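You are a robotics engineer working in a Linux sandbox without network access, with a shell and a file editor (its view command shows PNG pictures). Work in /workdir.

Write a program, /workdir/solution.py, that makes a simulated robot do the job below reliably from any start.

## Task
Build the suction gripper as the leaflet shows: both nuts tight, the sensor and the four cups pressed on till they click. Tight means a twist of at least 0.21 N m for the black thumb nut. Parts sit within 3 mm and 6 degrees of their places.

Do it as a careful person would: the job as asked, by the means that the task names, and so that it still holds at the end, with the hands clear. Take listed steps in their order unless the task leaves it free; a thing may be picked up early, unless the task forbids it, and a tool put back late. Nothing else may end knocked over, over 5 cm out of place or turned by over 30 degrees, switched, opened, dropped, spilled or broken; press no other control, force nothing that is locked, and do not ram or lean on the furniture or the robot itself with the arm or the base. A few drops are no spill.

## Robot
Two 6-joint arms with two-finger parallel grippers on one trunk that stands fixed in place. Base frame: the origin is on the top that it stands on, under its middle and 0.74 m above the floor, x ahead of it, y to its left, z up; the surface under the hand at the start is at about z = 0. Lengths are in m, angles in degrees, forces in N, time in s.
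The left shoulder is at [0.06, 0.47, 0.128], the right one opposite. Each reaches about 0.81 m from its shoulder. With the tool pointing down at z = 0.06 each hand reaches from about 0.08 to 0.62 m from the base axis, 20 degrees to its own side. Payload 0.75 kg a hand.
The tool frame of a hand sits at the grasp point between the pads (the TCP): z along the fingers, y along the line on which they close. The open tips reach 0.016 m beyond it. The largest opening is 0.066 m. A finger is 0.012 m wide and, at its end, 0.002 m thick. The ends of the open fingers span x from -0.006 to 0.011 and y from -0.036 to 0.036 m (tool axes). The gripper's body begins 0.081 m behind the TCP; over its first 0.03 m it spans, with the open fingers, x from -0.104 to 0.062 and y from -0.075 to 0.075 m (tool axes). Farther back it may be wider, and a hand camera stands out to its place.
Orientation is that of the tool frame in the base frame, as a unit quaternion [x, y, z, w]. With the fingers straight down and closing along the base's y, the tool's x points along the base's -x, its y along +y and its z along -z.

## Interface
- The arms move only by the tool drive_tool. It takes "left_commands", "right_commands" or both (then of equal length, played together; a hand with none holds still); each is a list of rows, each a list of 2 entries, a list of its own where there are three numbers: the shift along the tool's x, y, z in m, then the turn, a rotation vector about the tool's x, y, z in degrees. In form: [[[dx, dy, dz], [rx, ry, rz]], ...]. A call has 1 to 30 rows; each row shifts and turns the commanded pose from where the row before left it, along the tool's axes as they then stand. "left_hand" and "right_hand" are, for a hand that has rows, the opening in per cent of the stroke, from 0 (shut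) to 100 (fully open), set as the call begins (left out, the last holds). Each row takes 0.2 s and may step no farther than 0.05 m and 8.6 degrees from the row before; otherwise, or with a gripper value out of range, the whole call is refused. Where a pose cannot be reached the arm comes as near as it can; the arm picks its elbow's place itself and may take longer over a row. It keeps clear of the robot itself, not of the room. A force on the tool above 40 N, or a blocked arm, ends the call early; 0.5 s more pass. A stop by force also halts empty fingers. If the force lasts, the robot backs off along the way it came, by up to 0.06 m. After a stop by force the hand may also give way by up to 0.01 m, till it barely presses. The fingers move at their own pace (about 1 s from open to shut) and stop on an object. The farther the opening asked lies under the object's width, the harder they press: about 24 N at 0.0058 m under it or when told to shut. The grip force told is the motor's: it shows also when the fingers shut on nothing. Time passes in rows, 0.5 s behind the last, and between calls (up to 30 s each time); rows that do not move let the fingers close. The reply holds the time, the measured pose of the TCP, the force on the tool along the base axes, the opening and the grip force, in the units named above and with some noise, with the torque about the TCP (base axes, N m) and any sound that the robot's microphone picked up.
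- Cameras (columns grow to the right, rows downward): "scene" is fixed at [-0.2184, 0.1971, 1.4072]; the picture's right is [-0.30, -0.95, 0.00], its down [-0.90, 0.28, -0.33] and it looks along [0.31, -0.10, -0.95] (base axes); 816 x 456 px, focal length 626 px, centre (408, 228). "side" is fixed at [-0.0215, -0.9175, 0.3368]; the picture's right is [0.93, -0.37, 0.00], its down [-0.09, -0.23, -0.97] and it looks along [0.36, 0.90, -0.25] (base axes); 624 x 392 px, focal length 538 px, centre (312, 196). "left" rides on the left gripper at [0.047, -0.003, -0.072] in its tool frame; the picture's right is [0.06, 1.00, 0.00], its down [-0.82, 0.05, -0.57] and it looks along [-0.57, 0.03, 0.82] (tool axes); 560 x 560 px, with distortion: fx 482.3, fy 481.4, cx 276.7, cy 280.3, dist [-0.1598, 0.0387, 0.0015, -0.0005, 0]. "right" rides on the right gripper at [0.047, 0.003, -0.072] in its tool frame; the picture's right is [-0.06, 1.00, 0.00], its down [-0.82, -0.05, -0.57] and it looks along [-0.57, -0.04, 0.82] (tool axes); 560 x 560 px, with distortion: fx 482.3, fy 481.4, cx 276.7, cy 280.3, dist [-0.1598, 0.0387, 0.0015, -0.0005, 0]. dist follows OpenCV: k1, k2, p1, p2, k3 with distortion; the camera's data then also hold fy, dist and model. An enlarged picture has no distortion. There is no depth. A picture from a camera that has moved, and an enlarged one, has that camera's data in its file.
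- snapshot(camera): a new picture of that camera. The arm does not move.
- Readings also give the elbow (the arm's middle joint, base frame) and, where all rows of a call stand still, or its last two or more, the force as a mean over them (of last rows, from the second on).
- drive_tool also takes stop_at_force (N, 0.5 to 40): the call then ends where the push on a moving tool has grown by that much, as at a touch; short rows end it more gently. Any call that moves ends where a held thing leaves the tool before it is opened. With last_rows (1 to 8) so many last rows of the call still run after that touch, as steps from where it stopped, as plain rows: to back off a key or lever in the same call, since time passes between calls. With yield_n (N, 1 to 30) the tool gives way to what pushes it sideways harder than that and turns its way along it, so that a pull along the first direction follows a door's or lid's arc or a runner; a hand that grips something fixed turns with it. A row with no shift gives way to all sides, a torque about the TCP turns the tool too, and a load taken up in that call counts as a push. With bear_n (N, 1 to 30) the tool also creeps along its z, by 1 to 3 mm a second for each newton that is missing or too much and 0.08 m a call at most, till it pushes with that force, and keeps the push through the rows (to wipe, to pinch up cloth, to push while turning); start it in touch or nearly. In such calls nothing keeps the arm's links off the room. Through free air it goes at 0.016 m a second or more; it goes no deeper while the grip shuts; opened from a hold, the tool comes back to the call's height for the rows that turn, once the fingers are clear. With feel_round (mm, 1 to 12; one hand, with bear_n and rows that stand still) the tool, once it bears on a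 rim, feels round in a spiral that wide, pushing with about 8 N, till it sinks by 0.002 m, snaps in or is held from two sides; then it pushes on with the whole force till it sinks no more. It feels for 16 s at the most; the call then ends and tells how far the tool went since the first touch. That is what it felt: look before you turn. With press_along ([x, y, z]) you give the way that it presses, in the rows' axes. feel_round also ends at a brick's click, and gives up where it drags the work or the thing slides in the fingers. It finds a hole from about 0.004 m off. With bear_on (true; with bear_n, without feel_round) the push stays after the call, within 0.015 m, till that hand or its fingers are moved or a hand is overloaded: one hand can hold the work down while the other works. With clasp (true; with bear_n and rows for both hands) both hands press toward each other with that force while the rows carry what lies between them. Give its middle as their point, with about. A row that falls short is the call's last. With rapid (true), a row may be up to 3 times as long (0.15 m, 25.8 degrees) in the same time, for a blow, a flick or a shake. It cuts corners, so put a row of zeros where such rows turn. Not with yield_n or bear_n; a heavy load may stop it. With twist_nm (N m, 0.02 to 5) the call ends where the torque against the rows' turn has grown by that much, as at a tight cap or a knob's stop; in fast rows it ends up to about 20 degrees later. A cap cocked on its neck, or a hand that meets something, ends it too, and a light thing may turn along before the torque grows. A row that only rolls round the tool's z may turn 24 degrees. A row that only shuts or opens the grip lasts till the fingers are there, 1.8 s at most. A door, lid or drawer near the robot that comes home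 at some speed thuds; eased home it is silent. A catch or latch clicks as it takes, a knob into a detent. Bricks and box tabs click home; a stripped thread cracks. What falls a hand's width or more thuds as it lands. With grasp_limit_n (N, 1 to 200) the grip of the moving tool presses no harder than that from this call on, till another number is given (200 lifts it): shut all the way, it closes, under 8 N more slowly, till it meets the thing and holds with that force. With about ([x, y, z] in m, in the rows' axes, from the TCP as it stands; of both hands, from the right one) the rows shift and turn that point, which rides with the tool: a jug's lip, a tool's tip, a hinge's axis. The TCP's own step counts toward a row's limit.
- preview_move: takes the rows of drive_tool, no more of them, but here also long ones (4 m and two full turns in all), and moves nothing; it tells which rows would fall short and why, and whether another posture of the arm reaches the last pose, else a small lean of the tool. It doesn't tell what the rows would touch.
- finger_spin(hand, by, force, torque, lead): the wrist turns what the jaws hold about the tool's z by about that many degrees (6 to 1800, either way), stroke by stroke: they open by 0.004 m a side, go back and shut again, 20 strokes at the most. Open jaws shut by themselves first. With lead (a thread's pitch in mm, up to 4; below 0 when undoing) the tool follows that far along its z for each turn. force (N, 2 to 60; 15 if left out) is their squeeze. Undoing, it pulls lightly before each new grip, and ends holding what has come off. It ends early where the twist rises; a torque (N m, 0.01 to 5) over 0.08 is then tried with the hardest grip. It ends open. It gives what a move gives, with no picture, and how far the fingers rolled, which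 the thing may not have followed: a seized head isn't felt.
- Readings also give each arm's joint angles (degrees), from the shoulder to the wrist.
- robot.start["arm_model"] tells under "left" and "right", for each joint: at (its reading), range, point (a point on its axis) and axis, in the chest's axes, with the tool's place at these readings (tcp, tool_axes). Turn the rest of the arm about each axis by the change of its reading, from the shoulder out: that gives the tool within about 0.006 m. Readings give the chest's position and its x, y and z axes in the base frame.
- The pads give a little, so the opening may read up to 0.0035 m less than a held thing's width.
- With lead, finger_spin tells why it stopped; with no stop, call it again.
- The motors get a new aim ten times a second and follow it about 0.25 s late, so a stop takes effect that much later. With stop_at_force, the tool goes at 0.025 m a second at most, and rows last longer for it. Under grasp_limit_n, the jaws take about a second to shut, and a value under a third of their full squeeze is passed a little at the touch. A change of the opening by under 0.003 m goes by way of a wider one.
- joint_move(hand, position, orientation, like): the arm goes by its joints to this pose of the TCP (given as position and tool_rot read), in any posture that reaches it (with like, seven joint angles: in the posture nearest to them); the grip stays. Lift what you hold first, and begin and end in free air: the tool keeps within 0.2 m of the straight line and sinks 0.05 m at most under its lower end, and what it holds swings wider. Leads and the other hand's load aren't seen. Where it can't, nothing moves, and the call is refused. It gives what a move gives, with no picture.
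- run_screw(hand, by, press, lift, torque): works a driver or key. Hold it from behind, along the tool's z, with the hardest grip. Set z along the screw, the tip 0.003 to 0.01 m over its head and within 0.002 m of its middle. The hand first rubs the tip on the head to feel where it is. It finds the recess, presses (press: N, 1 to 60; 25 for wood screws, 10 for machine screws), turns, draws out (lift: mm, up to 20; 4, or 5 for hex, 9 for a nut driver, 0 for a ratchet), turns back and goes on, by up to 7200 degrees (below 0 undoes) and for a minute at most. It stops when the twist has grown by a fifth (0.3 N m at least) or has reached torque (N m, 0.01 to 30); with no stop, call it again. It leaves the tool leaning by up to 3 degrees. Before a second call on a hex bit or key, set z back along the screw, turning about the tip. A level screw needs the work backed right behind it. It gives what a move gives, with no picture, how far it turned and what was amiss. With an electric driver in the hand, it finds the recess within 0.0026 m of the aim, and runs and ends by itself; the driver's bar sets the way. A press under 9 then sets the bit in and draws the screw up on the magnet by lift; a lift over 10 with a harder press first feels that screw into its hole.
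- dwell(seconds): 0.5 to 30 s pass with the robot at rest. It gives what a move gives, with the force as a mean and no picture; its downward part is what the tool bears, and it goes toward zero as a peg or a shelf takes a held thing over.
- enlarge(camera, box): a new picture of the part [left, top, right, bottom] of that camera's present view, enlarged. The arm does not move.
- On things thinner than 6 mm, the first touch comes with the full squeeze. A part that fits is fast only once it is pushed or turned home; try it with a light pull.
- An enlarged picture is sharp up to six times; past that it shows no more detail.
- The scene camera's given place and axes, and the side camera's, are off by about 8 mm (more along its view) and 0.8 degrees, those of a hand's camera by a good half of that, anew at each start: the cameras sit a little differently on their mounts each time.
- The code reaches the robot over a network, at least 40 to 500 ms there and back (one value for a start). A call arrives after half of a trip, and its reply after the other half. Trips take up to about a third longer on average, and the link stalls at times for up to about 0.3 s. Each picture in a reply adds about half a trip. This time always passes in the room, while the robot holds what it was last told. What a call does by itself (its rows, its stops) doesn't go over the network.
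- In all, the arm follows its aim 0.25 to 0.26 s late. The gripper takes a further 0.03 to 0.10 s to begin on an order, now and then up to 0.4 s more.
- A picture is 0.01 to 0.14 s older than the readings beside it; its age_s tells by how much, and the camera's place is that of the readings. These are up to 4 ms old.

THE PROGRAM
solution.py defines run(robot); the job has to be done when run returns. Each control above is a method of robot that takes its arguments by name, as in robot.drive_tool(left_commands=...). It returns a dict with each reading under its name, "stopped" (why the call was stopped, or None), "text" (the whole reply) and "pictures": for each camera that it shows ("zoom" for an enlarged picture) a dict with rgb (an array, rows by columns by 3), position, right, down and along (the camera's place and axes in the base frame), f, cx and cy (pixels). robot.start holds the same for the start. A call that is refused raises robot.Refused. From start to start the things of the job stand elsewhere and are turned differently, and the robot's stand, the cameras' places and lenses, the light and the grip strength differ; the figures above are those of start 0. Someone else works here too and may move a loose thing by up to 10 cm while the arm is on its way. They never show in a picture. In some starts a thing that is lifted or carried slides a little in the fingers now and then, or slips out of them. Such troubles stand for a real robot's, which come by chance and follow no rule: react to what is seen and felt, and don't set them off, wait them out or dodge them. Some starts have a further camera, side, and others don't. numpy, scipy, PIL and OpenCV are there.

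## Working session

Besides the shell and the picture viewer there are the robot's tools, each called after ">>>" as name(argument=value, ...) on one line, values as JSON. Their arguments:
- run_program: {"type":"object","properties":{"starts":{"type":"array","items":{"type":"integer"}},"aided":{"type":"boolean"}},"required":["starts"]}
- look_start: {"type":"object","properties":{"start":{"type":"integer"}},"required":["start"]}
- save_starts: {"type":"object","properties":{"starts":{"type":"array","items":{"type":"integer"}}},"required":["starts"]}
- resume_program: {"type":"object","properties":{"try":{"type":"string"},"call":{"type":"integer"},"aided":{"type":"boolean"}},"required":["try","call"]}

Start 0 reads:
clock: 0.0
left_position: [0.3079, 0.1758, 0.2642]
left_tool_rot: [0.001, 1.0, 0.005, -0.004]
left_force: [1.0, -0.2, -0.3]
left_torque: [0.03, -0.05, -0.02]
left_opening: 0.066
left_finger_force: 0.1
left_joint angles: [49.9, 6.0, 0.0, 75.7, 0.0, 99.1, 49.7]
left_elbow: [0.1179, 0.4012, 0.4202]
right_position: [0.3473, -0.0707, 0.2332]
right_tool_rot: [-0.001, 1.0, -0.005, -0.003]
right_force: [0.5, -0.2, -0.3]
right_torque: [0.04, 0.01, -0.02]
right_opening: 0.066
right_finger_force: 0.0
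right_joint angles: [54.3, 30.9, 0.0, 44.1, 0.0, 105.8, 54.2]
right_elbow: [0.18, -0.3042, 0.355]
chest position: [0.0, 0.0003, 0.1279]
chest axes: [[1.0, -0.0004, 0.0], [0.0004, 1.0, 0.0], [0.0, 0.0, 1.0]]
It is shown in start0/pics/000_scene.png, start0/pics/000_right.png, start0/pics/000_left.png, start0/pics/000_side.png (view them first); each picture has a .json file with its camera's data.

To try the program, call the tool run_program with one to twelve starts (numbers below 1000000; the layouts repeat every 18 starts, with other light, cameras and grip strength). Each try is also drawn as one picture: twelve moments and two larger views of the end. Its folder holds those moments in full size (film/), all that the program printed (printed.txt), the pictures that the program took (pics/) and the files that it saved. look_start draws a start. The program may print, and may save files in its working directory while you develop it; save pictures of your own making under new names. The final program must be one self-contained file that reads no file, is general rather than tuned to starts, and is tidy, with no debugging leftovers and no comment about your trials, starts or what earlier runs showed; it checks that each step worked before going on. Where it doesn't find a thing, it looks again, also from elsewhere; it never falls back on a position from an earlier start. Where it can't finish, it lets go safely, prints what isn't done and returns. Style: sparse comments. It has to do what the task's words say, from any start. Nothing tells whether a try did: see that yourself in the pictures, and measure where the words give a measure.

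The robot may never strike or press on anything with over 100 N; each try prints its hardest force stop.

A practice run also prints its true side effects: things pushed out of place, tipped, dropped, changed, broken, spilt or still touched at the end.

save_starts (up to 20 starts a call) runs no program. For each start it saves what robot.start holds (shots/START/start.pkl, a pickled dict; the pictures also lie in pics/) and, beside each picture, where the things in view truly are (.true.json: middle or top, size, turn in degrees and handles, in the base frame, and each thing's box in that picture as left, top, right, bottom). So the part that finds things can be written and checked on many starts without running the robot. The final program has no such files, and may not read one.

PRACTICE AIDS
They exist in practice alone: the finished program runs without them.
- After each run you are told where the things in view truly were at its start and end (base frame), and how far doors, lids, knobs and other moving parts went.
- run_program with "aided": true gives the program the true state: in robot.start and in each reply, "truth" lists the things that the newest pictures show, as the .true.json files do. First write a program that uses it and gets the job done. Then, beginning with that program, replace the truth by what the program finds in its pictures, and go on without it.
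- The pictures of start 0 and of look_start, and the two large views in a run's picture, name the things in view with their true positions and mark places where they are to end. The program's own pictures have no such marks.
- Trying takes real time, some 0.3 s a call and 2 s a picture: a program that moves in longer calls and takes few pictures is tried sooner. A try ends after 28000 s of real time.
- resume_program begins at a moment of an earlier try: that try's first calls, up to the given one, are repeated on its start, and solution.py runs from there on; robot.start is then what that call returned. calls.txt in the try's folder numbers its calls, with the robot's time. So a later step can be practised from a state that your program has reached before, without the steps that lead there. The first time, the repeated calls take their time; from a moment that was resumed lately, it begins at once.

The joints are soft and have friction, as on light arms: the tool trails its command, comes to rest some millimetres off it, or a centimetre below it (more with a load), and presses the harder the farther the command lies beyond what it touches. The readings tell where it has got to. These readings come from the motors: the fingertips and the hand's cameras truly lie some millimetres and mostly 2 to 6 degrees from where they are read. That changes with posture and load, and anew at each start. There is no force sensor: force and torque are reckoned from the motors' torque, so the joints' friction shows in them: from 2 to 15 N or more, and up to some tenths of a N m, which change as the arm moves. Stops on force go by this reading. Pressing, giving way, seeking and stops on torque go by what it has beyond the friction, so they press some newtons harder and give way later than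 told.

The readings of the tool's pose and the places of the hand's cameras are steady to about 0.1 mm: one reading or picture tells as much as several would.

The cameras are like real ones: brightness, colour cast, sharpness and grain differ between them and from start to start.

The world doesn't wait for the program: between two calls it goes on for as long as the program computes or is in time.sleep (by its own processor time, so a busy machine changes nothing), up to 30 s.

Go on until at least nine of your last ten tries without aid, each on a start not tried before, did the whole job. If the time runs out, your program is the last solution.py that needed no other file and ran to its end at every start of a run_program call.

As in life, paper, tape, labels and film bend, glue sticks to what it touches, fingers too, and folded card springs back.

```bash
cd /workdir; ls -laR . | head -50; nproc; free -g; python3 -c "import cv2, scipy, numpy; print(cv2.__version__, scipy.__version__, numpy.__version__)"; pip list 2>/dev/null
```

```text
.:
total 16
drwxr-xr-x  4 agent agent 4096 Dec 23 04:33 .
drwxr-xr-x 22 root  root  4096 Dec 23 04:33 ..
drwxr-xr-x  2 agent agent 4096 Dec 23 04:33 pics
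drwxr-xr-x  3 agent agent 4096 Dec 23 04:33 start0

./pics:
total 8
drwxr-xr-x 2 agent agent 4096 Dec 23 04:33 .
drwxr-xr-x 4 agent agent 4096 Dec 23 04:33 ..

./start0:
total 12
drwxr-xr-x 3 agent agent 4096 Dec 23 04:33 .
drwxr-xr-x 4 agent agent 4096 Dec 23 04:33 ..
drwxr-xr-x 2 agent agent 4096 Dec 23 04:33 pics

./start0/pics:
total 1824
drwxr-xr-x 2 agent agent   4096 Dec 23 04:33 .
drwxr-xr-x 3 agent agent   4096 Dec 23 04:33 ..
-rw-r--r-- 1 agent agent    276 Jan  1  1970 000_left.json
-rw-r--r-- 1 agent agent 448916 Jan  1  1970 000_left.png
-rw-r--r-- 1 agent agent    280 Jan  1  1970 000_right.json
-rw-r--r-- 1 agent agent 442494 Jan  1  1970 000_right.png
-rw-r--r-- 1 agent agent    200 Jan  1  1970 000_scene.json
-rw-r--r-- 1 agent agent 597305 Jan  1  1970 000_scene.png
-rw-r--r-- 1 agent agent    197 Jan  1  1970 000_side.json
-rw-r--r-- 1 agent agent 344203 Jan  1  1970 000_side.png
2
               total        used        free      shared  buff/cache   available
Mem:               3           0           3           0           0           3
Swap:              0           0           0
4.12.0 1.16.1 2.3.5
```

View /workdir/start0/pics/000_scene.png

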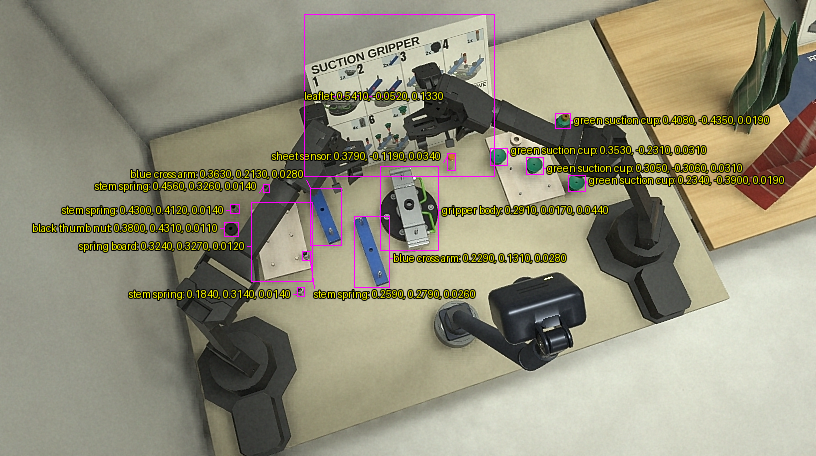

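View /workdir/start0/pics/000_right.png

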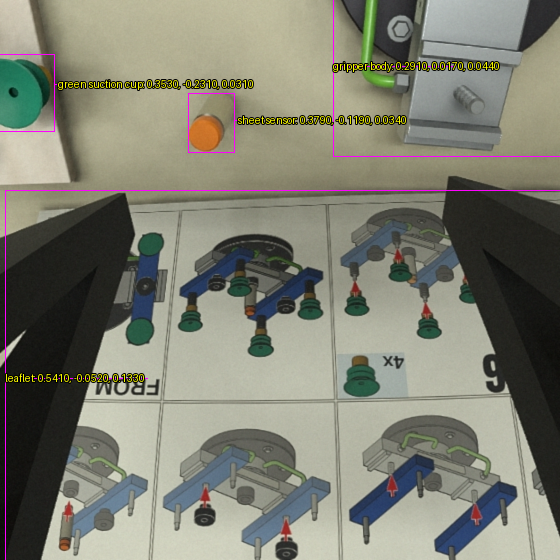

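View /workdir/start0/pics/000_left.png

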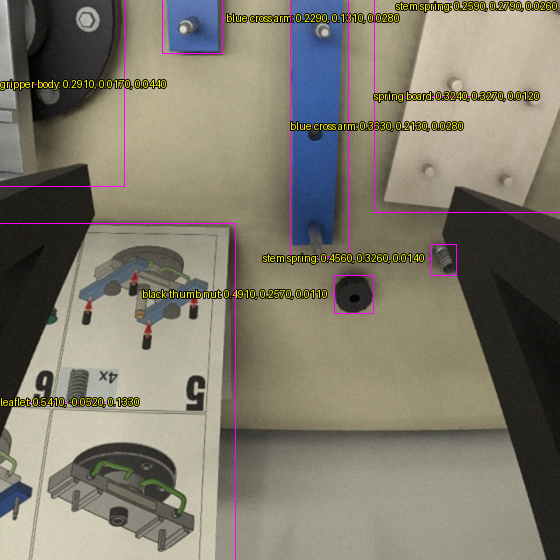

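View /workdir/start0/pics/000_side.png

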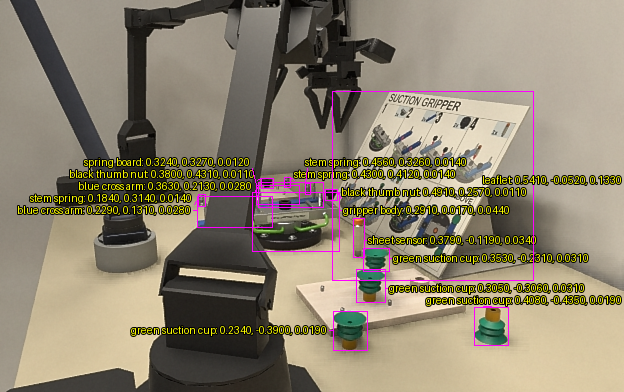

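>>> save_starts(starts=[0,1,2,3,4,5,6,7,8,9,10,11,12,13,14,15,16,17])

```text
shots/0: start.pkl, pics/000_scene.true.json, pics/000_right.true.json, pics/000_left.true.json, pics/000_side.true.json
shots/1: start.pkl, pics/000_scene.true.json, pics/000_right.true.json, pics/000_left.true.json, pics/000_side.true.json
shots/2: start.pkl, pics/000_scene.true.json, pics/000_right.true.json, pics/000_left.true.json, pics/000_side.true.json
shots/3: start.pkl, pics/000_scene.true.json, pics/000_right.true.json, pics/000_left.true.json, pics/000_side.true.json
shots/4: start.pkl, pics/000_scene.true.json, pics/000_right.true.json, pics/000_left.true.json, pics/000_side.true.json
shots/5: start.pkl, pics/000_scene.true.json, pics/000_right.true.json, pics/000_left.true.json, pics/000_side.true.json
shots/6: start.pkl, pics/000_scene.true.json, pics/000_right.true.json, pics/000_left.true.json, pics/000_side.true.json
shots/7: start.pkl, pics/000_scene.true.json, pics/000_right.true.json, pics/000_left.true.json, pics/000_side.true.json
shots/8: start.pkl, pics/000_scene.true.json, pics/000_right.true.json, pics/000_left.true.json, pics/000_side.true.json
shots/9: start.pkl, pics/000_scene.true.json, pics/000_right.true.json, pics/000_left.true.json, pics/000_side.true.json
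shots/10: start.pkl, pics/000_scene.true.json, pics/000_right.true.json, pics/000_left.true.json, pics/000_side.true.json
shots/11: start.pkl, pics/000_scene.true.json, pics/000_right.true.json, pics/000_left.true.json, pics/000_side.true.json
shots/12: start.pkl, pics/000_scene.true.json, pics/000_right.true.json, pics/000_left.true.json, pics/000_side.true.json
shots/13: start.pkl, pics/000_scene.true.json, pics/000_right.true.json, pics/000_left.true.json, pics/000_side.true.json
shots/14: start.pkl, pics/000_scene.true.json, pics/000_right.true.json, pics/000_left.true.json, pics/000_side.true.json
shots/15: start.pkl, pics/000_scene.true.json, pics/000_right.true.json, pics/000_left.true.json, pics/000_side.true.json
shots/16: start.pkl, pics/000_scene.true.json, pics/000_right.true.json, pics/000_left.true.json, pics/000_side.true.json
shots/17: start.pkl, pics/000_scene.true.json, pics/000_right.true.json, pics/000_left.true.json, pics/000_side.true.json
```

```bash
cd /workdir; cat start0/pics/*.json; ls -R shots | head -40; cat shots/0/pics/*scene.true.json
```

```text
{"position": [0.2601, 0.1721, 0.3356], "right": [-0.0576, 0.9983, 0.0112], "down": [0.8212, 0.041, 0.5691], "along": [0.5677, 0.0419, -0.8222], "f": 482.3, "cx": 276.7, "cy": 280.3, "fy": 481.4, "dist": [-0.1598, 0.0387, 0.0015, -0.0005, 0], "model": "radial", "age_s": 0.114}{"position": [0.3008, -0.0659, 0.3048], "right": [0.0585, 0.9982, -0.0104], "down": [0.8211, -0.0422, 0.5693], "along": [0.5678, -0.0419, -0.8221], "f": 482.3, "cx": 276.7, "cy": 280.3, "fy": 481.4, "dist": [-0.1598, 0.0387, 0.0015, -0.0005, 0], "model": "radial", "age_s": 0.105}{"position": [-0.2184, 0.1971, 1.4072], "right": [-0.3007, -0.9537, 0.0], "down": [-0.9019, 0.2844, -0.3252], "along": [0.3101, -0.0978, -0.9457], "f":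 626.4, "cx": 408.0, "cy": 228.0, "age_s": 0.122}{"position": [-0.0215, -0.9175, 0.3368], "right": [0.9281, -0.3723, 0.0], "down": [-0.0934, -0.233, -0.968], "along": [0.3603, 0.8984, -0.251], "f": 538.5, "cx": 312.0, "cy": 196.0, "age_s": 0.102}shots:
0
1
10
11
12
13
14
15
16
17
2
3
4
5
6
7
8
9

shots/0:
pics
start.pkl

shots/0/pics:
000_left.json
000_left.png
000_left.true.json
000_right.json
000_right.png
000_right.true.json
000_scene.json
000_scene.png
000_scene.true.json
000_side.json
000_side.png
000_side.true.json

shots/1:
pics
{"time_s": 0.0, "things": [{"name": "gripper body", "centre": [0.291, 0.017, 0.044], "size": [0.2, 0.14, 0.087], "yaw": -5.0, "tilt": 0, "foot_top_z": [0.0, 0.087], "box": [380, 166, 438, 250]}, {"name": "blue cross arm", "centre": [0.229, 0.131, 0.028], "size": [0.03, 0.17, 0.055], "yaw": -89.0, "tilt": 0, "foot_top_z": [0.0, 0.055], "box": [354, 216, 389, 287]}, {"name": "blue cross arm", "centre": [0.363, 0.213, 0.028], "size": [0.03, 0.17, 0.055], "yaw": -86.0, "tilt": 0, "foot_top_z": [0.0, 0.055], "box": [310, 188, 341, 245]}, {"name": "stem spring", "centre": [0.43, 0.412, 0.014], "size": [0.015, 0.015, 0.028], "yaw": 62.0, "tilt": 0, "foot_top_z": [0.0, 0.028], "box": [230, 204, 239, 213]}, {"name": "stem spring", "centre": [0.456, 0.326, 0.014], "size": [0.015, 0.015, 0.028], "yaw": -109.0, "tilt": 0, "foot_top_z": [0.0, 0.028], "box": [263, 184, 269, 192]}, {"name": "stem spring", "centre": [0.259, 0.279, 0.026], "size": [0.015, 0.015, 0.028], "yaw": 18.0, "tilt": 0, "foot_top_z": [0.012, 0.04], "box": [302, 251, 310, 260]}, {"name": "stem spring", "centre": [0.184, 0.314, 0.014], "size": [0.015, 0.015, 0.028], "yaw": 28.0, "tilt": 0, "foot_top_z": [0.0, 0.028], "box": [297, 287, 304, 296]}, {"name": "black thumb nut", "centre":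 [0.491, 0.257, 0.011], "size": [0.03, 0.03, 0.022], "yaw": 106.0, "tilt": 0, "foot_top_z": [0.0, 0.022]}, {"name": "black thumb nut", "centre": [0.38, 0.431, 0.011], "size": [0.03, 0.03, 0.022], "yaw": -101.0, "tilt": 0, "foot_top_z": [0.0, 0.022], "box": [224, 222, 238, 236]}, {"name": "green suction cup", "centre": [0.305, -0.306, 0.031], "size": [0.04, 0.04, 0.037], "yaw": -120.0, "tilt": 0, "foot_top_z": [0.012, 0.049], "box": [526, 157, 543, 174]}, {"name": "green suction cup", "centre": [0.234, -0.39, 0.019], "size": [0.04, 0.04, 0.037], "yaw": -124.0, "tilt": 0, "foot_top_z": [0.0, 0.037], "box": [568, 175, 585, 191]}, {"name": "green suction cup", "centre": [0.408, -0.435, 0.019], "size": [0.04, 0.04, 0.037], "yaw": -173.0, "tilt": 180, "foot_top_z": [0.0, 0.037], "box": [555, 113, 570, 128]}, {"name": "green suction cup", "centre": [0.353, -0.231, 0.031], "size": [0.04, 0.04, 0.037], "yaw": -77.0, "tilt": 0, "foot_top_z": [0.012, 0.049], "box": [490, 148, 507, 165]}, {"name": "sheet sensor", "centre": [0.379, -0.119, 0.034], "size": [0.018, 0.018, 0.068], "yaw": -78.0, "tilt": 0, "foot_top_z": [0.0, 0.068], "box": [447, 153, 455, 170]}, {"name": "leaflet", "centre": [0.541, -0.052, 0.133], "size": [0.42, 0.193, 0.265], "yaw": -89.0, "tilt": 0, "foot_top_z": [0.0, 0.265], "box": [304, 14, 494, 176]}, {"name": "spring board", "centre": [0.324, 0.327, 0.012], "size": [0.11, 0.18, 0.024], "yaw": -93.0, "tilt": 0, "foot_top_z": [0.0, 0.024], "box": [251, 202, 312, 281]}]}
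```

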